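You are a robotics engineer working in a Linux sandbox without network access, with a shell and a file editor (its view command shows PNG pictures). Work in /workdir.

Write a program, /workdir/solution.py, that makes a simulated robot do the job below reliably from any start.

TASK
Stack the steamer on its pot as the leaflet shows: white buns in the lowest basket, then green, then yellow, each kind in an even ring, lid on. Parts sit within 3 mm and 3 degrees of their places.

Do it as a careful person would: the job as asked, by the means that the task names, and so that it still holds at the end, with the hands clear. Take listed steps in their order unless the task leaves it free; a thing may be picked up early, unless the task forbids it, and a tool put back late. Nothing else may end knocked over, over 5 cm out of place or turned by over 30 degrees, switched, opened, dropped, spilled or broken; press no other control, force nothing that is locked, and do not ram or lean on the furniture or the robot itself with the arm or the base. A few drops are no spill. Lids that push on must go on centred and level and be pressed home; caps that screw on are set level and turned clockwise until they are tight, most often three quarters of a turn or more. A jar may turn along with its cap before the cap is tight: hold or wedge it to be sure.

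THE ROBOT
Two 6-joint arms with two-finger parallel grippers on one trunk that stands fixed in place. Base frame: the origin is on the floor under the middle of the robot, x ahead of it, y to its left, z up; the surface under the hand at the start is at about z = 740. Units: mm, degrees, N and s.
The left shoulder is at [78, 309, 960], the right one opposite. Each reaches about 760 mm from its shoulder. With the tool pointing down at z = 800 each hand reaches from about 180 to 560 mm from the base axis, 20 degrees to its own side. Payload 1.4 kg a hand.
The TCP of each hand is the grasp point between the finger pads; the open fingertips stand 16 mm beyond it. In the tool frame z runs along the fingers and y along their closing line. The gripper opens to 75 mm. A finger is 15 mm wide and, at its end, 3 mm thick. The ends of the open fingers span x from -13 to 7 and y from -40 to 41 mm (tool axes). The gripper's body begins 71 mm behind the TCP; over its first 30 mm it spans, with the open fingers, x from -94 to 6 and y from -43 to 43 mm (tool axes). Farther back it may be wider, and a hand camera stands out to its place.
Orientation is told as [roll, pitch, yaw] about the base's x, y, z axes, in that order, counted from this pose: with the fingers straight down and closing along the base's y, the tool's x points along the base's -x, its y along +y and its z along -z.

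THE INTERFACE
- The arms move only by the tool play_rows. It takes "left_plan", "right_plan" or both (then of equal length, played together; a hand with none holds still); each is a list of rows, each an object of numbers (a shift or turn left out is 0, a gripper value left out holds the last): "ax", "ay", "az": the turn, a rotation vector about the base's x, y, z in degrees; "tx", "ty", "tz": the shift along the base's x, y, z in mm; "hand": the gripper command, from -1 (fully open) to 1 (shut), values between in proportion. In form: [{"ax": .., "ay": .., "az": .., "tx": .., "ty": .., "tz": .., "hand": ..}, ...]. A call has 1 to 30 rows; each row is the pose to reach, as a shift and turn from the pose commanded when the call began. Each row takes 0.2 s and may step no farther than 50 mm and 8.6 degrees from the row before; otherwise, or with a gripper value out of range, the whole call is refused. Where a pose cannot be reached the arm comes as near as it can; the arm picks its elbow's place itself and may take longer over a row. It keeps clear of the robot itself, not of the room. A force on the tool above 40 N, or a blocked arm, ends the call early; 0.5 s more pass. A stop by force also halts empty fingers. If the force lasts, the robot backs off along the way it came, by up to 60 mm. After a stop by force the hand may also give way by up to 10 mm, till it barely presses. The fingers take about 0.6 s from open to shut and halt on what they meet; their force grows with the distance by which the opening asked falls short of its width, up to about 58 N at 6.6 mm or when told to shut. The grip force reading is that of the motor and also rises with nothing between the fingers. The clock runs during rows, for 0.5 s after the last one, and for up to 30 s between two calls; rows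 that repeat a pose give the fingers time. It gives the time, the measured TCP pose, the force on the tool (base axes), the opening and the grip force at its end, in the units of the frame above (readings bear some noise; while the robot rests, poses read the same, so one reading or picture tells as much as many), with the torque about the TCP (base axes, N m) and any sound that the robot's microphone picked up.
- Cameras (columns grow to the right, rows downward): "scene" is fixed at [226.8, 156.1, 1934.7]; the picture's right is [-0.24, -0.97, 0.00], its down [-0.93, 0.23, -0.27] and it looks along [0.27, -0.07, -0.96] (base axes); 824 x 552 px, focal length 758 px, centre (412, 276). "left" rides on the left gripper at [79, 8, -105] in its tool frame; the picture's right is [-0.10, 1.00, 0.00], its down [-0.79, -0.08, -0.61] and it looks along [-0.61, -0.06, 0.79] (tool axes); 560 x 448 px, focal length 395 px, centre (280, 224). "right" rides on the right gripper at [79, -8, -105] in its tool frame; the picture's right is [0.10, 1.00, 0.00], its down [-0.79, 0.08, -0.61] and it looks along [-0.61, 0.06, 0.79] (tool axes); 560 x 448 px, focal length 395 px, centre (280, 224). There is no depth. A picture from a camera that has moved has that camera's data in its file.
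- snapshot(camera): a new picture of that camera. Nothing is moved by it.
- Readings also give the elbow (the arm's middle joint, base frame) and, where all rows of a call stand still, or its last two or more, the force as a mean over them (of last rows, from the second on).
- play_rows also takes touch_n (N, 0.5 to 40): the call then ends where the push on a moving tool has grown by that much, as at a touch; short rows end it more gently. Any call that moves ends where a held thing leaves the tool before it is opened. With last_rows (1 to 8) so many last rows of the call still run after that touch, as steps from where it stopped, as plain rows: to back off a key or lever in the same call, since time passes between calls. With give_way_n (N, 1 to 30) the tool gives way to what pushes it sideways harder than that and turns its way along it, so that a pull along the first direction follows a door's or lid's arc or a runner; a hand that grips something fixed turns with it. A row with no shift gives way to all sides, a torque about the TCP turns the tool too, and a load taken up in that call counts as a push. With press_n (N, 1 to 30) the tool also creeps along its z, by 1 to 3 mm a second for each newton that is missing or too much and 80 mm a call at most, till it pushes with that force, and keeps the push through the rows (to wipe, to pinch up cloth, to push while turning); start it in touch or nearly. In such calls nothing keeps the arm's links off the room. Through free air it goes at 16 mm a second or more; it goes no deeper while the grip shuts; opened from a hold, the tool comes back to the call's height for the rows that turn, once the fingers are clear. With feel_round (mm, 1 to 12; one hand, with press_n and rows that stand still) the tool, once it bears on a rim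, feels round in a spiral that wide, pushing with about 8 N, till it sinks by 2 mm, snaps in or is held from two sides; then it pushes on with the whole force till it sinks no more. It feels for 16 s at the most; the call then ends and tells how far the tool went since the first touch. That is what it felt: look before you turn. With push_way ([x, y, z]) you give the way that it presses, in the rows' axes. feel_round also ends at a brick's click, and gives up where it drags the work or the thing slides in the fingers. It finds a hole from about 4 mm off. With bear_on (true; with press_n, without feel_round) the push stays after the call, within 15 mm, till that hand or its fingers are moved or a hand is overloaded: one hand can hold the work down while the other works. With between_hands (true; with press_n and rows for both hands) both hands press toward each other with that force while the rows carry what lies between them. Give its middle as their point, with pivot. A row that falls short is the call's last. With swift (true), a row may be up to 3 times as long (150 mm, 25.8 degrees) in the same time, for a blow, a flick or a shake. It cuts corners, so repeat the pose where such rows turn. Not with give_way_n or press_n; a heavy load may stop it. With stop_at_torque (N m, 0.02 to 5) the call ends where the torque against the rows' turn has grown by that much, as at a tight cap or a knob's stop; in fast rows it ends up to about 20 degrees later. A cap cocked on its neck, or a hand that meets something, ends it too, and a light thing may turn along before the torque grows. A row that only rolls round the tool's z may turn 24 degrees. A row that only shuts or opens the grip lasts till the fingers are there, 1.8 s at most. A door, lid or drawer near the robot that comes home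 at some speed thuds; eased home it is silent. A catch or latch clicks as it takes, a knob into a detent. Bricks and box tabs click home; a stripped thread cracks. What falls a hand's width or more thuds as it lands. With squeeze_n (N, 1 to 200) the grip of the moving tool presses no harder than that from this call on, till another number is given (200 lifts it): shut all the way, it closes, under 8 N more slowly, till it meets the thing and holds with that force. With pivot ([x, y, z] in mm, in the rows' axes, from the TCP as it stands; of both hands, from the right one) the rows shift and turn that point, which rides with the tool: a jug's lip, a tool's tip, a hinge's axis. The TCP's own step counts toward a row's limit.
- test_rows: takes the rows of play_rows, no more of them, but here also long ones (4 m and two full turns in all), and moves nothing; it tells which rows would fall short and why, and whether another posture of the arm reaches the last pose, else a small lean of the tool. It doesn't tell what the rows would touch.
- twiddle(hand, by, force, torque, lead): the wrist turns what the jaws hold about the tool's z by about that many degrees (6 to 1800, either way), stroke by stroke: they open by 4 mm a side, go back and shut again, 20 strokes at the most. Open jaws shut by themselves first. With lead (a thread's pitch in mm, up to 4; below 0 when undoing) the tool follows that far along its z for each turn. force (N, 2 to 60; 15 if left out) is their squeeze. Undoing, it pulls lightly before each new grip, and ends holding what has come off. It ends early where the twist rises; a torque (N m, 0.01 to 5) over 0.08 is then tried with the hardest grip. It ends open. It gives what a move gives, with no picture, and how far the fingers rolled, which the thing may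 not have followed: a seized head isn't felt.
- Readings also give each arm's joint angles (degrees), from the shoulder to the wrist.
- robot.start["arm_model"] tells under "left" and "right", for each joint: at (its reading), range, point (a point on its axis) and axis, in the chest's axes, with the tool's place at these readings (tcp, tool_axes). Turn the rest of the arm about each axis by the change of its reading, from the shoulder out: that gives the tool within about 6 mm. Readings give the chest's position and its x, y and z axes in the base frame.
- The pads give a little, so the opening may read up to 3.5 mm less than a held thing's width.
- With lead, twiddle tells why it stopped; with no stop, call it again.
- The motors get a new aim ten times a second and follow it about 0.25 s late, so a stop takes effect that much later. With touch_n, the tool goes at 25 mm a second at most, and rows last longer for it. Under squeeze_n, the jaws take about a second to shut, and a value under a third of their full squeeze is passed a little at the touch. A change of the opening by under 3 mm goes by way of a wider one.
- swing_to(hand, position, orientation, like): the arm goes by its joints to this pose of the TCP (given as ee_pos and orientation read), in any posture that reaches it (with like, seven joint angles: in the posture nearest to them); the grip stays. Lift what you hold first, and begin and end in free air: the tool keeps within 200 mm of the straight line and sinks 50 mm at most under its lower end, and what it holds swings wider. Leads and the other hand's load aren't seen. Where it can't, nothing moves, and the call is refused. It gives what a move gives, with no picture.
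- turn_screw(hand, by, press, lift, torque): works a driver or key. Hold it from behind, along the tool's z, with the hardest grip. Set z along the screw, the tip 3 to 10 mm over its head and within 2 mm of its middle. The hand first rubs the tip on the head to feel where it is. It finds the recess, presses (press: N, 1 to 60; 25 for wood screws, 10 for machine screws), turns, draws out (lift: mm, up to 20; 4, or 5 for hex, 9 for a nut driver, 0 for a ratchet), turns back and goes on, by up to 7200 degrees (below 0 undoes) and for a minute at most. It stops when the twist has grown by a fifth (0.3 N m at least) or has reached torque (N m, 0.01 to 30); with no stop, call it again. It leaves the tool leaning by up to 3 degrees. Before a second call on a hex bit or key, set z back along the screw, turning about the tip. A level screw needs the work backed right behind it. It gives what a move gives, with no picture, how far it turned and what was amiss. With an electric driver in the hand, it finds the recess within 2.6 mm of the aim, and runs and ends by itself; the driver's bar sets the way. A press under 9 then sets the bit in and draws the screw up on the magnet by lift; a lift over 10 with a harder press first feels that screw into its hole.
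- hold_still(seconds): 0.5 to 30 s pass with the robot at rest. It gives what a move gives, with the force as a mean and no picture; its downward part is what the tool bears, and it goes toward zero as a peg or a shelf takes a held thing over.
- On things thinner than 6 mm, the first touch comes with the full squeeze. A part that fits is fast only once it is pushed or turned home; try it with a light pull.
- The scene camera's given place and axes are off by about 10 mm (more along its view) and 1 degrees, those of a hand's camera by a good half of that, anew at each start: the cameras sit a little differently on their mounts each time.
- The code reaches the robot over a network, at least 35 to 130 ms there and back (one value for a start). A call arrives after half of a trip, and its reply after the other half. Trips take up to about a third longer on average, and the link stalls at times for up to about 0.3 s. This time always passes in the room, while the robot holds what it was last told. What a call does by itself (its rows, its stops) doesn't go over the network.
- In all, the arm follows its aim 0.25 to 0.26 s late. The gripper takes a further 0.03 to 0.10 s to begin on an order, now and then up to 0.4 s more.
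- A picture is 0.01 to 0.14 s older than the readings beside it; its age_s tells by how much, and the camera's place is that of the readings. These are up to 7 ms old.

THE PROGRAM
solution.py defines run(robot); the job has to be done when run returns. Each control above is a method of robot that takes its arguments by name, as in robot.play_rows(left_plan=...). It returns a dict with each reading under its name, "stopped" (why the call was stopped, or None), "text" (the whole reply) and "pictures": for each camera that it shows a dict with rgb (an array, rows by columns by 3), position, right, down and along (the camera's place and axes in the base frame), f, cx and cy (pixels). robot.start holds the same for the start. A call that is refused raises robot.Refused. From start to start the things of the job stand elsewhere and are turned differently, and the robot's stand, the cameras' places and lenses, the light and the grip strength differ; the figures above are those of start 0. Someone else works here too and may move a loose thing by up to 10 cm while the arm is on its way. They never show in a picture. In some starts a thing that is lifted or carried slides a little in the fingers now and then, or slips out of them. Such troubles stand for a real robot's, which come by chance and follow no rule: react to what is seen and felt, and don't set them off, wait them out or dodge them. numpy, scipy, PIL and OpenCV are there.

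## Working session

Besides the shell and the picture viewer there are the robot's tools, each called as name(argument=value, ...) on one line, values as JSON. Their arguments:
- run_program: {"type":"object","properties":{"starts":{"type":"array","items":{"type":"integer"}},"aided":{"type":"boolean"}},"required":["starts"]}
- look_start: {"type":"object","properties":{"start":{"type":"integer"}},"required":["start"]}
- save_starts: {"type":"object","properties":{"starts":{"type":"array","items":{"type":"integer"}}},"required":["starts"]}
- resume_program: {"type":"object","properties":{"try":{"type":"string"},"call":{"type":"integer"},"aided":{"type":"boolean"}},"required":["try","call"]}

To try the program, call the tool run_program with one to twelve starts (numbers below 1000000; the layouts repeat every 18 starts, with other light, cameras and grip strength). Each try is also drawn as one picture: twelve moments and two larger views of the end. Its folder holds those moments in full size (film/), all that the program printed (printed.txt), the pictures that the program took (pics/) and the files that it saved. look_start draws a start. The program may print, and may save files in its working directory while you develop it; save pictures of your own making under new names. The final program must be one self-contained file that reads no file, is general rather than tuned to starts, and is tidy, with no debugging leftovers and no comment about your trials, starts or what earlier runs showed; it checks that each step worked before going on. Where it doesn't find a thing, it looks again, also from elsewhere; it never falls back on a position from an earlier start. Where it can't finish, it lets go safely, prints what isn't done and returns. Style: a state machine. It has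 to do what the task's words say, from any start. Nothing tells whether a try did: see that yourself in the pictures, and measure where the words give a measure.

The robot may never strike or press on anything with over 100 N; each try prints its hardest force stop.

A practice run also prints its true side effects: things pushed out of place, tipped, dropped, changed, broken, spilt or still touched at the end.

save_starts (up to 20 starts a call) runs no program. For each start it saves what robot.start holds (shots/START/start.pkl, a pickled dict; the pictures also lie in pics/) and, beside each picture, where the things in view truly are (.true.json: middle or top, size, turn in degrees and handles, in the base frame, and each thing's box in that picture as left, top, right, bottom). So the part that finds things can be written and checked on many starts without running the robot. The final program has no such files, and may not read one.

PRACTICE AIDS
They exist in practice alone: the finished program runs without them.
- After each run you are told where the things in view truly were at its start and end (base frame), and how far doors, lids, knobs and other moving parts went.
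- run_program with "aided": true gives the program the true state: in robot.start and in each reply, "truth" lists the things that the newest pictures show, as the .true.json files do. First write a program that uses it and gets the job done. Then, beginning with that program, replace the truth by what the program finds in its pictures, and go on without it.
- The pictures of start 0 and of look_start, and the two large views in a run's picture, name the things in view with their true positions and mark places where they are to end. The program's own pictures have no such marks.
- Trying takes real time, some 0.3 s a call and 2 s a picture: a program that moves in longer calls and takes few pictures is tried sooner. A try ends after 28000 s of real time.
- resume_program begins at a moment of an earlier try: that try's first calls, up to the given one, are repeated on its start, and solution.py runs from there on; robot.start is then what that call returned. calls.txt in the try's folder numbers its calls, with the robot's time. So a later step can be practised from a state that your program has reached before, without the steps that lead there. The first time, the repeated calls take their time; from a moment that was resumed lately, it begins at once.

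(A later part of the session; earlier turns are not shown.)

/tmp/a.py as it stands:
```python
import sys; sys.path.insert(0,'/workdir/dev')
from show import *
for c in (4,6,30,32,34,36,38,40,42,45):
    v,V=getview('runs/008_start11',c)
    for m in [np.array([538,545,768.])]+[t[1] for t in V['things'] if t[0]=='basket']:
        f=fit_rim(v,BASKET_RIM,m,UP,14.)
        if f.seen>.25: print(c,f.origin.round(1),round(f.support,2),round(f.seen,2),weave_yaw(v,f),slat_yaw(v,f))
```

```bash
cd /workdir; ls; ls dev dev/src runs; wc -l dev/src/*; cat dev/build.py; cat dev/src/a_head.py
```

```text
dev
pics
runs
shots
solution.py
start0
dev:
all0.png
all1.png
all2.png
build.py
c1.py
cam.py
col.py
det.pkl
e1.py
e2.py
e3.py
e4.py
emod.py
emod2.py
fing.py
fing2.py
jl.py
jl2.py
jl3.py
joints.py
kin.py
l1.py
leaf0.png
lib.py
log.sh
m.png
meas.py
mont.py
obs.pkl
p2.png
p3.png
p5.png
p7.png
pnp.pkl
pnp.py
rect.py
replay.py
seatlog.py
show.py
src
src_011
t1.py
t10.py
t11.py
t2.py
t3.py
t4.py
t5.py
t6.py
t7.py
t8.py
t9.py
x_lid.py
xlib.py

dev/src:
a_head.py
b_vision.py
c_parts.py
d_arm.py
e_hand.py
f_world.py
g_plan.py
h_job.py
z_dev.py

runs:
002_start6
003_start0
004_start8
005_start0
006_start0
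006_start11
006_start4
007_start11
008_start11
009_start11
010_start11
011_start11
011_start4
011_start6
012_start7
012_start8
   105 dev/src/a_head.py
   331 dev/src/b_vision.py
   190 dev/src/c_parts.py
   161 dev/src/d_arm.py
   221 dev/src/e_hand.py
   344 dev/src/f_world.py
   158 dev/src/g_plan.py
   486 dev/src/h_job.py
    52 dev/src/z_dev.py
  2048 total
import sys,glob,os
os.chdir('/workdir')
final='final' in sys.argv
src=''.join(open(f).read() for f in sorted(glob.glob('dev/src/[a-y]_*.py')))
if final: src=''.join(l for l in src.splitlines(True) if '#DBG' not in l)
else:
    src+=open('dev/src/z_dev.py').read()
    for a in sys.argv[1:]: src+='\n'+open(a).read()
open('solution.py','w').write(src);compile(src,'solution.py','exec');print(len(src.splitlines()),'lines')
"""Stacks a bamboo steamer on its pot and fills it as its leaflet shows.

The arms' readings are some degrees off, so every picture of a known part
refines a model of each arm's error, and every grasp and set-down is aimed
from a picture taken just before it. Units: mm, degrees, N.
"""
from contextlib import contextmanager, suppress
from itertools import islice

import cv2
import numpy as np
from scipy.spatial.transform import Rotation

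UP = np.array([0.0, 0.0, 1.0])
TOOL_DOWN = np.diag([-1.0, 1.0, -1.0])
HANDS = ("left", "right")

# The parts. Outlines are (radius, height) pairs.
TABLE_Z = 740.0
TRAY_FLOOR = 4.0
POT_HEIGHT, POT_RIM = 75.0, (63.5, 81.0)
BASKET_HEIGHT, BASKET_RIM = 54.0, (64.0, 70.0)
BUN_OUTLINE = np.array([(11.1, 0), (13.8, 1.5), (15.6, 4), (16.6, 7), (16.8, 10), (16.1, 13.5),
                        (14.5, 17), (11.9, 20.6), (8.6, 23.8), (3.3, 28.7)], float)
DUMPLING_OUTLINE = np.array([(13, 0), (14.5, 2), (15.4, 7), (15.4, 25), (3, 30)], float)
OUTLINES = {"white": BUN_OUTLINE, "green": BUN_OUTLINE, "yellow": DUMPLING_OUTLINE}
BUN_MIDDLE = 13.0
TRAY_SIDE, TRAY_HEIGHT = 300.0, 12.0
FOOT, BASKET_DEPTH, BEVEL = 7.0, 43.0, 0.8
LID_EDGE, LID_BAR, LID_HEIGHT = 24.0, 45.5, 51.0
WEAVE_DEPTH, WEAVE_PERIOD, WEAVE_ANGLE = 2.0, 25.75, 45.0
POT_HANDLE_DROP, POT_HANDLE_TUBE = 17.2, 4.2
POT_HANDLE = dict(start=80.0, reach=107.8, half=27.9, corner=14.2)
WAISTS = {"white": 10.0, "green": 10.0, "yellow": 15.0}
RIMS = {"pot": POT_RIM, "basket": BASKET_RIM, "lid": BASKET_RIM}
MIDDLES = {"pot": POT_HEIGHT, "basket": BASKET_HEIGHT, "lid": LID_EDGE, **dict.fromkeys(OUTLINES, BUN_MIDDLE)}

# The leaflet: each basket's kind of bun, their number and their ring's radius.
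LAYERS = (("white", 5, 38.2), ("green", 5, 38.2), ("yellow", 4, 34.8))

# The robot. A finger's edge is (x, thickness, z) in the tool's frame.
FINGER_EDGE = np.array([(6.1, 21.5, -45.8), (5.7, 7.5, -11.2), (6.0, 2.4, 16.1), (4.8, 0, 16),
                        (-7.9, 0, 15.8), (-45, 1.6, -29.1)])
LINK_MASSES = (1.2, 1.0, 0.5, 0.9)
ELBOW_RANGE = (6.0, 140.0)
TRUNK_FRONT, TRUNK_SIDE = 70.0, 170.0


# ---------------------------------------------------------------- geometry

def turn(rotvec):
    """Matrix of a rotation vector in degrees."""
    return Rotation.from_rotvec(rotvec, degrees=True).as_matrix()


def about(axis, degrees):
    """Matrices of turns about the x, y or z axis."""
    a = np.radians(degrees)
    i, j = (axis + 1) % 3, (axis + 2) % 3
    matrix = np.zeros(np.shape(a) + (3, 3))
    matrix[..., axis, axis] = 1
    matrix[..., i, i] = matrix[..., j, j] = np.cos(a)
    matrix[..., j, i], matrix[..., i, j] = np.sin(a), -np.sin(a)
    return matrix


def apply(matrices, vectors):
    return (matrices @ np.asarray(vectors)[..., None])[..., 0]


def rotvec_of(matrix):
    return Rotation.from_matrix(matrix).as_rotvec(degrees=True)


def tool_axes(yaw, lean, roll=0.0):
    """Tool orientation whose fingers lean from the vertical toward the heading yaw."""
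    return about(2, yaw) @ about(1, -lean) @ about(0, roll) @ TOOL_DOWN


def tilt_to(axis):
    """The least turn that takes the vertical to an axis."""
    across = np.cross(UP, axis)
    return turn(np.degrees(np.arctan2(np.linalg.norm(across), axis[2])) * unit(across + 1e-12))


def unit(v):
    return v / np.linalg.norm(v, axis=-1, keepdims=True)


def heading(degrees):
    a = np.radians(degrees)
    return np.stack([np.cos(a), np.sin(a), np.zeros_like(a)], -1)


def bearing(v):
    return float(np.degrees(np.arctan2(v[1], v[0])))


def wrap(angle, period=360.0):
    return (angle + period / 2) % period - period / 2


def ramp(x, low, high):
    return np.clip((x - low) / (high - low), 0.0, 1.0)
```

```bash
cd /workdir; cat dev/src/b_vision.py
```

```text
# ---------------------------------------------------------------- pictures

def log_colours(rgb):
    """Brightness, red over green and green over blue, as logarithms."""
    log = np.log(cv2.GaussianBlur(rgb, (0, 0), 0.9) + 8.0)
    return np.dstack([log[..., 1], log[..., 0] - log[..., 1], log[..., 1] - log[..., 2]])


def table_grey(colours):
    """The commonest light neutral colour, which is the table's."""
    light, red, yellow = colours[::3, ::3].reshape(-1, 3).T
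    neutral = (light > 4.45) & (abs(red) < 0.2) & (abs(yellow) < 0.2) & (red - yellow > -0.12)
    if neutral.sum() < 300:
        return np.array([5.0, 0.0, 0.05], np.float32)
    return np.median(np.c_[light, red, yellow][neutral], axis=0)


class View:
    """One picture with the pose of its camera."""

    def __init__(self, picture, grey=None):
        self.rgb = np.asarray(picture["rgb"], np.float32)
        self.f = picture["f"]
        self.centre = np.array([picture["cx"], picture["cy"]]) - 0.5
        self.position = np.array(picture["position"], float)
        axes = np.c_[picture["right"], picture["down"], picture["along"]]
        self.axes = Rotation.from_matrix(axes).as_matrix()
        colours = log_colours(self.rgb)
        self.grey = table_grey(colours) if grey is None else grey
        self.colours = colours - self.grey
        self.light = np.ascontiguousarray(self.colours[..., 0])
        self.free = np.pad(np.ones(np.subtract(self.light.shape, 6), np.float32), 3)
        self._likeness = {}

    def project(self, points):
        local = (points - self.position) @ self.axes
        return local[..., :2] / np.maximum(local[..., 2:], 1.0) * self.f + self.centre

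    def rays(self, pixels):
        flat = (pixels - self.centre) / self.f
        return unit(np.concatenate([flat, np.ones_like(flat[..., :1])], -1) @ self.axes.T)

    def on_plane(self, pixels, z):
        rays = self.rays(pixels)
        return self.position + rays * (z - self.position[2]) / np.minimum(rays[..., 2:], -1e-3)

    @staticmethod
    def sample(image, pixels):
        pixels = np.atleast_2d(pixels).astype(np.float32)
        grid = pixels.reshape(pixels.shape[0], -1, 2)
        values = cv2.remap(image, grid[..., 0], grid[..., 1], cv2.INTER_LINEAR)
        return values.reshape(pixels.shape[:-1] + image.shape[2:])

    def _hull(self, points):
        pixels = np.clip(np.rint(self.project(points)), -20000, 20000).astype(np.int32)
        return cv2.fillConvexPoly(np.zeros_like(self.free), cv2.convexHull(pixels), 1.0)

    def hide(self, *hulls):
        """Leaves out of all fits what the hulls of these sets of points cover."""
        self.free = self.free * (1 - cv2.dilate(np.max([self._hull(points) for points in hulls], 0), np.ones((7, 7))))

    def keep(self, points):
        self.free = self.free * self._hull(points)

    def sees(self, points):
        """Which points fall on a part of the picture that the hand does not hide."""
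        return self.sample(self.free, self.project(points)) > 0.99

    def likeness(self, kind):
        """How much each pixel looks like this kind of thing, from 0 to 1."""
        if kind not in self._likeness:
            light, red, yellow = np.moveaxis(self.colours, -1, 0)
            if kind == "green":
                like = np.minimum(ramp(yellow, 0.15, 0.38), ramp(-red, 0.02, 0.14))
            elif kind == "yellow":
                off_bamboo = yellow - 1.9 * red
                dough = ramp(off_bamboo, 0.08, 0.26) * ramp(red, -0.06, 0.0) * ramp(yellow, 0.2, 0.34)
                like = np.maximum(dough, ramp(-off_bamboo, 0.08, 0.18) * ramp(red, 0.14, 0.22))
            elif kind == "white":
                neutral = ramp(red, -0.16, -0.04) * ramp(-red - yellow, -0.42, -0.24) * ramp(light, -1.0, -0.6)
                like = neutral * (0.3 + 0.7 * ramp(red + yellow + 0.12 * light, -0.04, 0.14))
            else:
                like = ramp(red, 0.04, 0.11) * ramp(yellow - red, 0.0, 0.08)
            self._likeness[kind] = like.astype(np.float32)
        return self._likeness[kind]


STEP = 0.5


def scan_lines(pixels, normals, reach):
    offsets = np.arange(-round(reach / STEP), round(reach / STEP) + 1) * STEP
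    return offsets, pixels[:, None] + offsets[None, :, None] * normals[:, None]


def slope(profiles, sigma=1.0):
    """Smoothed derivative of sampled lines, per pixel."""
    x = np.arange(-6, 7) * STEP
    kernel = x * np.exp(-x * x / (2 * sigma * sigma))
    kernel /= (kernel * x).sum()
    return cv2.filter2D(profiles, -1, kernel[None].astype(np.float32), borderType=cv2.BORDER_REPLICATE)


def strongest(offsets, response, reach):
    """Offset and height of the best peak on each line; nearer peaks are preferred."""
    weighted = response * np.exp(-0.5 * (offsets / reach) ** 2) * (abs(offsets) <= reach)
    peak = (response[:, 1:-1] >= response[:, :-2]) & (response[:, 1:-1] >= response[:, 2:])
    index = np.argmax(weighted[:, 1:-1] * peak, axis=1) + 1
    rows = np.arange(len(response))
    before, at, after = (response[rows, index + k] for k in (-1, 0, 1))
    shift = np.clip(0.5 * (before - after) / np.minimum(before - 2 * at + after, -1e-9), -1, 1)
    found = peak[rows, index - 1] & (abs(offsets[index]) <= reach)
    return offsets[index] + shift * STEP, at * found


def colour_edge(view, pixels, normals, reach, polarity=0):
    """The strongest colour step along each normal; polarity 1 wants it to get brighter."""
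    offsets, lines = scan_lines(pixels, normals, reach + 3)
    rgb = view.sample(view.rgb, lines)
    change = slope(rgb, 0.9)
    size = np.linalg.norm(change, axis=2) / (np.linalg.norm(rgb, axis=2).mean(1, keepdims=True) + 40)
    size = size * (np.reshape(polarity, (-1, 1)) * change.sum(2) >= 0)
    found, strength = strongest(offsets, size, reach)
    clear = view.sample(view.free, pixels + found[:, None] * normals) > 0.99
    return found, ramp(strength, 0.004, 0.02) * clear


class Fit:
    """Where a round part stands in a picture, and how well its edges were found."""

    def __init__(self, origin, axis):
        self.origin = np.array(origin, float)
        self.axis = np.array(axis, float)
        self.information = np.zeros((6, 6))
        self.support = 0.0
        self.seen = 0.0


def fit_edges(view, fit, contour, search, reaches, shift_sd, tilt_sd):
    """Moves a fit till its contour lies on the edges that search finds near it."""
    start, prior = fit.origin.copy(), 1 / np.r_[np.broadcast_to(shift_sd, 3), [np.radians(tilt_sd)] * 3] ** 2
    tilted = np.zeros(3)
    for reach in reaches:
        points, outward = contour(fit)
        pixels = view.project(points)
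        local = (points - view.position) @ view.axes
        normals = unit((outward @ view.axes)[:, :2])
        pull = np.c_[normals, -(normals * local[:, :2]).sum(1) / local[:, 2]] * view.f / local[:, 2:]
        pull = pull @ view.axes.T
        jacobian = np.c_[pull, np.cross(points - fit.origin, pull)]
        offsets, quality = search(pixels, normals, reach)
        state = np.r_[fit.origin - start, tilted]
        step = np.zeros(6)
        for scale in np.geomspace(max(reach / 2, 1.0), max(reach / 5, 0.7), 4):
            weight = quality / (1 + ((offsets - jacobian @ step) / scale) ** 2) ** 2
            information = jacobian.T @ (jacobian * weight[:, None]) / (4 * scale ** 2)
            gradient = jacobian.T @ (weight * offsets) / (4 * scale ** 2) - prior * state
            step = np.linalg.solve(information + np.diag(prior), gradient)
        fit.origin = fit.origin + step[:3]
        fit.axis = turn(np.degrees(step[3:])) @ fit.axis
        tilted += step[3:]
    visible = view.sample(view.free, pixels) > 0.99
    agree = quality * (abs(offsets - jacobian @ step) < 1.3)
    fit.information, fit.seen = information, visible.mean()
    fit.support = agree.sum() / max(visible.sum(), 1)
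    return fit


# ---------------------------------------------------------------- buns

def bun_contour(view, kind, fit, count=56):
    """Points on a bun's outline as the camera sees it, with their outward normals."""
    outline = OUTLINES[kind]
    sight = fit.origin - view.position
    distance = np.linalg.norm(sight)
    sight = sight / distance
    across = unit(np.cross(sight, view.axes[:, 1]))
    angles = np.linspace(0, 2 * np.pi, count, endpoint=False)[:, None]
    outward = unit(np.cos(angles) * across + np.sin(angles) * np.cross(sight, across) - sight * 16 / distance)
    up = outward @ fit.axis
    radial = unit(outward - up[:, None] * fit.axis + 1e-9)
    extent = np.outer((outward * radial).sum(1), outline[:, 0]) + np.outer(up, outline[:, 1])
    radius, height = outline[np.argmax(extent, axis=1)].T
    return fit.origin + radial * radius[:, None] + np.outer(height - BUN_MIDDLE, fit.axis), outward


def fit_bun(view, kind, middle, axis=UP, shift_sd=25.0, tilt_sd=0.01, reaches=None):
    like = view.likeness(kind)

    def search(pixels, normals, reach):
        offsets, lines = scan_lines(pixels, normals, reach + 3)
        found, strength = strongest(offsets, -slope(view.sample(like, lines), 1.4), reach)
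        edge = pixels + found[:, None] * normals
        quality = ramp(strength, 0.012, 0.04) * (view.sample(view.free, edge) > 0.99)
        if reach > 3:
            return found, quality
        finer, sharp = colour_edge(view, edge, normals, 1.5)
        return found + finer * (sharp > 0.5), quality

    size = 17 * view.f / np.linalg.norm(middle - view.position)
    reaches = reaches or (max(0.4 * size, 5), max(0.25 * size, 4), max(0.12 * size, 3.5), 3, 3)
    return fit_edges(view, Fit(middle, axis), lambda fit: bun_contour(view, kind, fit), search,
                     reaches, shift_sd, tilt_sd)


def bun_spots(view, kind, z, stride=3):
    """Bun-sized blobs of a kind's colour whose middles would lie at height z, best first."""
    rows, columns = view.free.shape
    pixels = np.stack(np.meshgrid(np.arange(0, columns, stride), np.arange(0, rows, stride)), -1).astype(float)
    points = view.on_plane(pixels, z)
    depth = (points - view.position) @ view.axes[:, 2]
    size = np.clip(17 * view.f / np.maximum(depth, 1), 4, 90)
    sums = cv2.integral(np.dstack([view.likeness(kind) * view.free, view.free]))

    def mean(offset, half):
        low, high = (np.clip(np.rint(pixels + (offset + side * half) * size[..., None] + 0.5).astype(int),
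                             0, [columns, rows]) for side in (-1, 1))
        total = (sums[high[..., 1], high[..., 0]] + sums[low[..., 1], low[..., 0]]
                 - sums[low[..., 1], high[..., 0]] - sums[high[..., 1], low[..., 0]])
        return total[..., 0] / np.maximum(total[..., 1], 1e-3), total[..., 1] / (2 * half * size) ** 2

    inside, shown = mean(np.zeros(2), 0.62)
    around = np.sort([mean(1.45 * way[:2], 0.2)[0] for way in heading(np.arange(0, 360, 30.0))], axis=0)
    score = (inside - 0.5 * around[8] - 0.5 * around.mean(0)) * ramp(shown, 0.4, 0.9)
    score = (score * (inside > 0.45) * (size > 4.5)).astype(np.float32)
    spots = []
    while len(spots) < 10 and score.max() > 0.09:
        at = np.unravel_index(np.argmax(score), score.shape)
        spots.append(points[at])
        score[np.linalg.norm(pixels - pixels[at], axis=-1) < 1.3 * size[at]] = 0
    return spots


def has_colour(view, kind, fit):
    """Whether the inside of a fitted outline has the kind's colours."""
    edge = view.project(bun_contour(view, kind, fit, 24)[0])
    middle = edge.mean(0)
    pixels = np.concatenate([middle + share * (edge - middle) for share in (0.25, 0.45, 0.65, 0.8)])
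    pixels = pixels[view.sample(view.free, pixels) > 0.99]
    if len(pixels) < 20:
        return False
    light, red, yellow = view.sample(view.colours, pixels).T
    like = view.sample(view.likeness(kind), pixels)
    if kind == "white":
        return np.median(like) > 0.55 and np.percentile(light, 80) > -0.1
    if kind == "yellow":
        return like.mean() > 0.55 and (yellow - 1.9 * red > 0.15).mean() > 0.1
    return like.mean() > 0.7


def find_buns(view, kind, z, wanted, expected, slack=0.2, least_seen=0.55):
    """Fits of all buns of a kind that stand about height z; the expected places are tried first."""
    fits = []
    for spot in filter(wanted, [spot for spot in expected if view.sees(spot[None]).all()]
                       + bun_spots(view, kind, z + BUN_MIDDLE)):
        if any(np.linalg.norm((spot - other.origin)[:2]) < 14 for other in fits):
            continue
        fit = fit_bun(view, kind, spot)
        if fit.support < 0.55 and fit.seen > least_seen:
            fit = fit_bun(view, kind, view.on_plane(view.project(fit.origin), spot[2]))
        nearness = np.linalg.norm(fit.origin - view.position) / np.linalg.norm(spot - view.position)
        if (fit.seen > least_seen and fit.support > 0.55 and abs(nearness - 1) < slack and has_colour(view, kind, fit)
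                and all(np.linalg.norm(fit.origin - other.origin) > 20 for other in fits)):
            fits.append(fit)
    return fits


# ---------------------------------------------------------------- rims

def circle(view, fit, radius, height=0.0, count=72):
    """Points on a circle about a fit's axis, with the normals of its picture."""
    first = unit(np.cross(fit.axis, [0.3, 1.0, 0.0]))
    angles = np.linspace(0, 2 * np.pi, count, endpoint=False)[:, None]
    radial = np.cos(angles) * first + np.sin(angles) * np.cross(fit.axis, first)
    points = fit.origin + radius * radial + height * fit.axis
    outward = unit(np.cross(np.cross(fit.axis, radial), points - view.position))
    return points, outward * np.sign(((points - fit.origin - height * fit.axis) * outward).sum(1, keepdims=True))


def fit_rim(view, radii, middle, axis=UP, reach=10.0, shift_sd=20.0, tilt_sd=4.0):
    """Fits a flat light ring: roughly by both its edges at once, then by each of them."""
    fit = Fit(middle, axis)

    def band(pixels, normals, reach):
        width = ((view.project(circle(view, fit, radii[1])[0]) - pixels) * normals).sum(1)
        offsets, lines = scan_lines(pixels, normals, reach + 3)
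        beyond = lines + (width[:, None] * normals)[:, None]
        rise = np.tanh(slope(view.sample(view.light, lines), 1.2) / 0.06)
        fall = np.tanh(np.linalg.norm(slope(view.sample(view.colours, beyond), 1.2), axis=2) / 0.06)
        found, strength = strongest(offsets, (rise + 0.6 * fall) * view.sample(view.free, lines), reach)
        return found, ramp(strength, 0.4, 1.1)

    fit_edges(view, fit, lambda fit: circle(view, fit, radii[0]), band,
              (reach, reach, max(reach / 2, 4), 4), shift_sd, tilt_sd)
    return fit_rim_edges(view, radii, fit, (2.5, 2, 2), shift_sd, tilt_sd)


def fit_rim_edges(view, radii, fit, reaches, shift_sd, tilt_sd):
    def both(fit):
        return [np.concatenate(pair) for pair in zip(*(circle(view, fit, radius) for radius in radii))]

    def edges(pixels, normals, reach):
        return colour_edge(view, pixels, normals, reach, np.arange(len(pixels)) < len(pixels) // 2)

    return fit_edges(view, fit, both, edges, reaches, shift_sd, tilt_sd)


def rim_spots(view, radii, z, around, span, cell=2.5):
    """Yields the places within span of a point where such a ring may lie at height z, best first."""
    steps = np.arange(-span - 95, span + 95, cell)
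    points = np.stack(np.broadcast_arrays(around[0] + steps[None], around[1] + steps[:, None], z), -1)
    pixels = view.project(points)
    light = cv2.GaussianBlur(view.sample(view.light, pixels), (0, 0), 0.7)
    free = cv2.erode(view.sample(view.free, pixels), np.ones((5, 5)))
    slopes = np.stack(np.gradient(light)[::-1])
    slopes *= free / (np.hypot(*slopes) + 0.04)
    grid = np.stack(np.meshgrid(*[np.arange(-38, 39) * cell] * 2))
    radius = np.hypot(*grid) + 1e-6
    score = np.zeros_like(light)
    for scale in (0.9, 0.95, 1.0, 1.05, 1.1):
        ring = sum(sign * np.exp(-0.5 * ((radius - r * scale) / 2.0) ** 2) for sign, r in zip((1, -0.7), radii))
        kernel = (grid / radius * ring / abs(ring).sum()).astype(np.float32)
        score = np.maximum(score, sum(cv2.filter2D(slopes[k], -1, kernel[k], borderType=cv2.BORDER_CONSTANT)
                                      for k in (0, 1)))
    score[np.linalg.norm(points[..., :2] - around[:2], axis=-1) > span] = 0
    while score.max() > 0.06:
        at = np.unravel_index(np.argmax(score), score.shape)
        yield points[at]
        score[np.linalg.norm(points - points[at], axis=-1) < 14] = 0
```

```bash
cd /workdir; cat dev/src/c_parts.py dev/src/d_arm.py
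```

```text
# ---------------------------------------------------------------- fingers, handles and slats

def fit_shape(view, shape, start, spread, reaches, polarity=1):
    """Fits numbers that give edge pixels and their normals; returns them with the share of edges found."""
    values, nudges = np.array(start, float), np.eye(len(start)) * 1e-2
    prior = 1 / np.square(spread)
    for reach in reaches:
        pixels, normals = shape(values)
        jacobian = np.stack([((shape(values + nudge)[0] - pixels) * normals).sum(1) for nudge in nudges], 1) / 1e-2
        offsets, quality = colour_edge(view, pixels, normals, reach, polarity)
        step = np.zeros(len(values))
        for scale in np.geomspace(max(reach / 2, 1.0), max(reach / 5, 0.6), 4):
            weight = quality / (1 + ((offsets - jacobian @ step) / scale) ** 2) ** 2 / (2 * scale ** 2)
            step = np.linalg.solve(jacobian.T @ (jacobian * weight[:, None]) + np.diag(prior),
                                   jacobian.T @ (weight * offsets) - prior * (values - start))
        values = values + step
    return values, float(np.mean(quality * (abs(offsets - jacobian @ step) < 1.3)))


def along(corners, counts):
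    """Points spread over the sides of an open polygon, with each side's direction."""
    shares = [np.arange(1, count + 1)[:, None] / (count + 1) for count in counts]
    sides = np.diff(corners, axis=0)
    points = np.vstack([corner + share * side for corner, share, side in zip(corners, shares, sides)])
    return points, np.repeat(unit(sides), counts, axis=0)


def finger_edges(width):
    halves = [along(FINGER_EDGE * [1, side, 1] + [0, side * width / 2, 0], (10, 8, 2, 4, 8)) for side in (1, -1)]
    return np.vstack([halves[0][0], halves[1][0]]), np.vstack([halves[0][1], -halves[1][1]])


def fit_mount(view, width):
    """A camera's true place and axes on its hand, from a view posed in the tool's frame."""
    points, directions = finger_edges(width)

    def shape(values):
        moved = [view.project(p @ turn(values[3:]).T + values[:3]) for p in (points, points + 0.01 * directions)]
        return moved[0], unit(moved[1] - moved[0])[:, ::-1] * [-1, 1]

    normals, light = shape(np.zeros(6))[1], view.light
    wide, deep = np.arange(-18, 18.1, 0.9), np.arange(-15, 15.1, 2.5)
    shifts = np.stack(np.meshgrid(wide, wide, deep), -1).reshape(-1, 3) @ view.axes.T
    pixels = view.project(points + shifts[:, None])
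    contrast = np.tanh(2 * (view.sample(light, pixels + 3 * normals) - view.sample(light, pixels - 3 * normals)))
    start = np.r_[shifts[np.argmax(contrast.sum(1))], 0, 0, 0]
    values, support = fit_shape(view, shape, start, (5, 5, 5, 0.4, 0.4, 0.4), (7, 4, 3, 2, 2))
    return (view.position - values[:3]) @ turn(values[3:]), turn(values[3:]).T @ view.axes, support


def hand_hulls(width):
    """Convex sets of tool points that cover what a hand's camera sees of the hand."""
    waist = [(6, 7.5, -11), (6, 0, -11), (-30, 0, -11)]
    root = [(6, 22, -46), (6, 0, -46), (-45, 0, -29), (-45, 12, -35), (6, 26, -75), (6, 0, -75)]
    fingers = [np.vstack([part, waist]) * [1, side, 1] + [0, side * width / 2, 0]
               for part in (FINGER_EDGE[2:5], root) for side in (1, -1)]
    body = np.array([(x, y, z) for x, z in ((-62, -32), (-62, -85), (6, -85)) for y in (-90, 90)], float)
    return fingers + [body]


def tube_edges(view, points, directions, radius):
    """Both edges of a tube in the picture, with their outward normals."""
    outward = unit(np.cross(directions, points - view.position))
    points, outward = np.vstack([points, points]), np.vstack([outward, -outward])
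    pixels = view.project(points + radius * outward)
    return pixels, unit(view.project(points + (radius + 0.1) * outward) - pixels)


def tube_contrast(view, points, directions, radius):
    """How much darker than its surroundings a tube is just inside both its edges, up to 1."""
    pixels, normals = tube_edges(view, points, directions, radius)
    outside, inside = (view.sample(view.light, pixels + side * normals) for side in (2.0, -2.0))
    return np.tanh((outside - inside) / 0.12).reshape(2, -1).min(0)


def bow(start, reach, half, corner):
    """The middle line of a U-shaped handle that reaches along x, with its directions."""
    bends = np.arange(15, 90, 15.0)
    points = np.vstack([np.linspace([start, half, 0], [reach - corner, half, 0], 6),
                        [reach - corner, half - corner, 0] + corner * heading(90 - bends),
                        np.linspace([reach, half - corner, 0], [reach, 0, 0], 4)[:-1]])
    ways = heading(-np.r_[np.zeros(6), bends, np.full(3, 90.0)])
    return [np.vstack([v, v * [1, -1, 1]]) for v in (points, ways)]


def pot_yaw(view, fit):
    """Heading of the line through the pot's handles, or None where they do not show."""
    line, directions = (np.vstack([v, v * [-1, -1, 1]]) for v in bow(**POT_HANDLE))

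    def placed(yaw):
        points = fit.origin + line @ about(2, yaw).T - POT_HANDLE_DROP * UP
        over_rim = view.on_plane(view.project(points), fit.origin[2]) - fit.origin
        shown = view.sees(points) & (np.linalg.norm(over_rim, axis=1) > POT_RIM[1] + 5)
        return points, directions @ about(2, yaw).T, shown

    def outlined(yaw):
        points, ways, shown = placed(yaw)
        return (tube_contrast(view, points, ways, POT_HANDLE_TUBE) * shown).sum()

    yaw = max(np.arange(0, 180, 1.0), key=outlined)
    shown = placed(yaw)[2]
    if outlined(yaw) < 6.0 or shown.sum() < 20:
        return None

    def shape(values):
        points, ways, _ = placed(values[0])
        return tube_edges(view, points[shown], ways[shown], values[1])

    values, support = fit_shape(view, shape, (yaw, POT_HANDLE_TUBE), (2.0, 0.2), (3, 2, 2))
    return values[0] if support > 0.5 else None


def pattern(view, fit, depth, shows):
    """Places on a disc that lies some depth under a rim, and the fine detail of their colours.

    shows picks places, given a function that tells how far from the axis their sight lines pass a height.
    """
    steps = np.arange(-56, 56.1, 0.8)
    grid = np.stack(np.broadcast_arrays(steps[None], steps[:, None], -depth), -1)
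    level = tilt_to(fit.axis)
    points, eye = fit.origin + grid @ level.T, (view.position - fit.origin) @ level

    def passing(height):
        return np.linalg.norm((grid + (eye - grid) * (height + depth) / (eye[2] + depth))[..., :2], axis=-1)

    shown = view.sees(points) & shows(passing)
    values = view.sample(view.colours, view.project(points)) * shown[..., None]
    smooth, weight = (cv2.GaussianBlur(image.astype(np.float32), (0, 0), 10) for image in (values, shown))
    return grid[shown], (values - smooth / (weight[..., None] + 1e-6))[shown].T


def across_stripes(places, detail):
    """The heading across parallel stripes, and the share of the detail that they make up."""
    def striped(yaw):
        across = places @ heading(yaw) + 60
        low, part = across.astype(int), across % 1
        sums, counts = (np.bincount(low, w * (1 - part), 122) + np.bincount(low + 1, w * part, 122)
                        for w in (detail, 1.0))
        return (sums ** 2 / (counts + 3)).sum() / (detail ** 2).sum()

    yaw = max(np.arange(0, 180, 3.0), key=striped)
    near = np.arange(-3, 3.1, 0.5)
    yaw += max(near, key=lambda step: striped(yaw + step))
    curve = np.polyfit(near / 2, [striped(yaw + step) for step in near / 2], 2)
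    return yaw + float(np.clip(-curve[1] / (2 * min(curve[0], -1e-9)), -1, 1)), curve[2]


def slat_yaw(view, fit):
    """Heading across a basket's slats, or None where they do not show."""
    places, (light, _, _) = pattern(view, fit, BASKET_DEPTH,
                                    lambda passing: (passing(-BASKET_DEPTH) < 52) & (passing(0) < 60))
    if len(places) < 3500:
        return None
    yaw, share = across_stripes(places, np.tanh(light / 0.3))
    return yaw if share > 0.6 else None


def weave_yaw(view, fit):
    """Heading across the lid's handle, from the diagonals of its weave, or None where there is no weave."""
    places, (light, _, yellow) = pattern(view, fit, WEAVE_DEPTH, lambda passing: (passing(-WEAVE_DEPTH) < 56) & (
        np.min([passing(height) for height in (0, 12, 26)], axis=0) > 26))
    if len(places) < 2000 or light.std() > 0.13:
        return None
    yaw, share = across_stripes(places, yellow)
    wave = abs(np.mean(yellow * np.exp(2j * np.pi * (places @ heading(yaw)) / WEAVE_PERIOD))) / yellow.std()
    return yaw - WEAVE_ANGLE if share > 0.3 and wave > 0.36 else None


YAW_FINDERS = {"pot": pot_yaw, "basket": slat_yaw, "lid": weave_yaw}


def fit_held(view, kind, middle, axis):
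    """Fits the rim and the wall's lower edge of a basket or lid that is near the camera and partly out of view."""
    count, (inner, outer) = 120, BASKET_RIM
    # Radius, height, the side that shows (1 toward the camera, -1 away, 0 both) and the edge's polarity.
    rings = np.array([(inner, 0, 0, 1), (outer, -BEVEL, 1, -1), (outer - BEVEL / 2, -BEVEL / 2, -1, 0),
                      (outer, FOOT + BEVEL - MIDDLES[kind], 1, 0)])

    def contour(fit):
        return [np.concatenate(parts) for parts in zip(*(circle(view, fit, *ring[:2], count) for ring in rings))]

    points, (side, polarity) = contour(Fit(middle, axis))[0], np.repeat(rings[:, 2:], count, axis=0).T
    radial = np.cross(np.cross(axis, points - middle), axis)
    facing = (unit(radial) * unit(view.position - points)).sum(1) - 0.05
    used = (facing * side >= 0) & ((points - view.position) @ view.axes[:, 2] > 20)
    return fit_edges(view, Fit(middle, axis), lambda fit: [part[used] for part in contour(fit)],
                     lambda pixels, normals, reach: colour_edge(view, pixels, normals, reach, polarity[used]),
                     (14, 10, 6, 4, 3, 2.5), (2.0, 0.7 if kind == "basket" else 2.0, 2.0), 2.0)


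# ---------------------------------------------------------------- the arms

class Kinematics:
    """An arm as a swing, three pitch joints, a side joint and a roll; works on arrays of poses."""

    def __init__(self, model, chest):
        used = [0, 1, 3, 4, 5, 6]
        points = np.array(model["point"])[used] + chest
        axes = unit(np.array(model["axis"])[used])
        tool = Rotation.from_matrix(np.array(model["tool_axes"]).T).as_matrix()
        tcp = np.array(model["tcp"]) + chest
        wrist = points[4] + axes[4] * ((points[5] - points[4]) @ axes[4])
        self.base = np.r_[points[0, :2], points[1, 2]]
        self.shoulder = np.linalg.norm(points[1] - self.base)
        self.links = np.linalg.norm(np.diff(np.vstack([points[1:4], wrist]), axis=0), axis=1)
        self.tcp = (tcp - wrist) @ tool
        angles = self.angles(tcp, tool)[0]
        swung = about(2, angles[0])
        own = [UP] + [swung[:, 1]] * 3 + [swung @ about(1, angles[1:4].sum())[:, 0], tool[:, 2]]
        travel = np.array(model["range"])[used] - np.array(model["at"])[used, None]
        self.limits = np.sort(angles[:, None] + np.sign((axes * own).sum(1))[:, None] * travel)
        self.limits += [2.0, -2.0]
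        self.limits[2] = ELBOW_RANGE

    def angles(self, position, axes):
        """The joint angles for a tool pose, and the millimetres of reach that are left."""
        wrist = position - axes @ self.tcp - self.base
        swing = np.degrees(np.arctan2(wrist[..., 1], wrist[..., 0]))
        local = about(2, -swing) @ axes
        pitch = np.arctan2(local[..., 0, 2], local[..., 2, 2]) % (2 * np.pi)
        upper, fore, last = self.links
        out = np.hypot(wrist[..., 0], wrist[..., 1]) - self.shoulder - last * np.sin(pitch)
        up = wrist[..., 2] - last * np.cos(pitch)
        span = np.hypot(out, up)
        bend = np.arccos(np.clip((span ** 2 - upper ** 2 - fore ** 2) / (2 * upper * fore), -1, 1))
        lift = np.arctan2(out, up) - np.arctan2(fore * np.sin(bend), upper + fore * np.cos(bend))
        others = [lift, bend, pitch - lift - bend, -np.arcsin(local[..., 1, 2]),
                  np.arctan2(local[..., 1, 0], local[..., 1, 1])]
        return np.stack([swing] + [np.degrees(a) for a in others], -1), upper + fore - span

    def chain(self, angles):
        """Shoulder, elbow, forearm's end, wrist and TCP, with the tool's axes."""
        swung = about(2, angles[..., 0])
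        points = [self.base + self.shoulder * swung[..., 0]]
        for k, length in enumerate(self.links):
            link = swung @ about(1, angles[..., 1:k + 2].sum(-1))
            points.append(points[-1] + length * link[..., 2])
        axes = link @ about(0, angles[..., 4]) @ about(2, angles[..., 5])
        return np.stack(points + [points[-1] + axes @ self.tcp], -2), axes

    def weights(self, angles):
        """The torques of the arm's own weight on the pitch and side joints, in N m."""
        points, axes = self.chain(angles)
        shoulder, elbow, end, wrist, _ = np.moveaxis(points, -2, 0)
        middles = [(shoulder + elbow) / 2, (elbow + end) / 2, wrist, wrist + 75 * axes[..., 2]]
        swung = about(2, angles[..., 0])
        side = (swung @ about(1, angles[..., 1:4].sum(-1)))[..., 0]
        joints = [(shoulder, swung[..., 1]), (elbow, swung[..., 1]), (end, swung[..., 1]), (wrist, side)]
        return np.stack([sum((np.cross(middle - point, -0.0098 * mass * UP) * axis).sum(-1)
                             for middle, mass in list(zip(middles, LINK_MASSES))[k:])
                         for k, (point, axis) in enumerate(joints)], -1)


class Belief:
    """A Kalman filter over the arms' errors and the places of the things."""

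    def __init__(self):
        self.mean, self.cov = np.zeros(0), np.zeros((0, 0))

    def add(self, mean, spread):
        indices = len(self.mean) + np.arange(len(mean))
        self.mean, self.cov = np.r_[self.mean, mean], np.pad(self.cov, (0, len(mean)))
        self.loosen(indices, spread)
        return indices

    def loosen(self, indices, spread):
        self.cov[indices, indices] += np.square(spread)

    def fade(self, indices, kept, spread):
        """Forgets part of what is known of errors that wander."""
        self.mean[indices] *= kept
        self.cov[indices] *= kept[:, None]
        self.cov[:, indices] *= kept
        self.loosen(indices, spread * np.sqrt(1 - kept ** 2))

    def correct(self, indices, misfit, noise, gate=np.inf):
        """Takes in a measurement unless its surprise, which is returned, passes the gate.

        misfit maps rows of the indexed values to rows of differences that should be zero.
        """
        start = values = self.mean[indices]
        nudges = np.vstack([np.zeros(len(indices)), 1e-3 * np.eye(len(indices))])
        for _ in range(2):
            rows = misfit(values + nudges)
            slopes = (rows[1:] - rows[0]).T / 1e-3
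            error = rows[0] + slopes @ (start - values)
            shared = self.cov[:, indices] @ slopes.T
            weight = np.linalg.inv(slopes @ shared[indices] + noise)
            step = -shared @ weight @ error
            values = start + step[indices]
        surprise = float(error @ weight @ error)
        if surprise < gate:
            self.mean = self.mean + step
            self.cov = self.cov - shared @ weight @ shared.T
            self.cov = (self.cov + self.cov.T) / 2
        return surprise


class ArmModel:
    """Where a tool truly is, given its joint readings and the believed errors.

    The errors are joint offsets, their wandering part, sag per N m, the mount's
    tilt and shift, and a twist of the tool.
    """

    WANDER = np.array([0.07, 0.07, 0.09, 0.13, 0.13, 0.13])

    def __init__(self, kinematics, belief, angles):
        self.kinematics, self.belief, self.angles_seen = kinematics, belief, angles
        self.indices = belief.add(np.r_[np.zeros(12), 0.1, 0.2, 0.7, 0.7, np.zeros(8)],
                                  np.r_[2.5, 2.5, 2.5, 3.5, 2.5, 2.5, self.WANDER, 0.1, 0.15, 0.5, 0.5,
                                        0.6, 1.0, 25, 25, 25, 0.6, 0.6, 0.6])
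        read = kinematics.chain(angles)[0][-1]
        belief.correct(self.indices, lambda errors: self.tool(angles, errors)[0] - read, 12.0 ** 2 * np.eye(3))

    def arrive(self, angles):
        self.belief.fade(self.indices[6:12], np.exp(-(abs(angles - self.angles_seen) + 0.3) / 15), self.WANDER)
        self.angles_seen = angles

    @staticmethod
    def _frames(errors):
        return (about(0, errors[..., 16]) @ about(1, errors[..., 17]),
                about(0, errors[..., 21]) @ about(1, errors[..., 22]) @ about(2, errors[..., 23]))

    def links(self, angles, errors=None):
        """The true points of the chain and the true axes of the tool."""
        errors = self.belief.mean[self.indices] if errors is None else errors
        true = angles + errors[..., :6] + errors[..., 6:12]
        true[..., 1:5] += errors[..., 12:16] * self.kinematics.weights(angles)
        points, axes = self.kinematics.chain(true)
        (tilt, twist), base = self._frames(errors), self.kinematics.base
        return base + (points - base) @ np.swapaxes(tilt, -1, -2) + errors[..., None, 18:21], tilt @ axes @ twist

    def tool(self, angles, errors=None):
        points, axes = self.links(angles, errors)
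        return points[..., -1, :], axes

    def solve(self, position, axes):
        """The readings at which the tool truly has a pose, and the room left to reach and joint limits."""
        errors, kinematics = self.belief.mean[self.indices], self.kinematics
        tilt, twist = self._frames(errors)
        true, spare = kinematics.angles(kinematics.base + (position - errors[18:21] - kinematics.base) @ tilt,
                                        tilt.T @ axes @ twist.T)
        sagged = true - errors[:6] - errors[6:12]
        angles = sagged.copy()
        for _ in range(2):
            angles[..., 1:5] = sagged[..., 1:5] - errors[12:16] * kinematics.weights(angles)
        room = np.minimum(angles - kinematics.limits[:, 0], kinematics.limits[:, 1] - angles)
        return angles, np.minimum(spare, room.min(-1))
```

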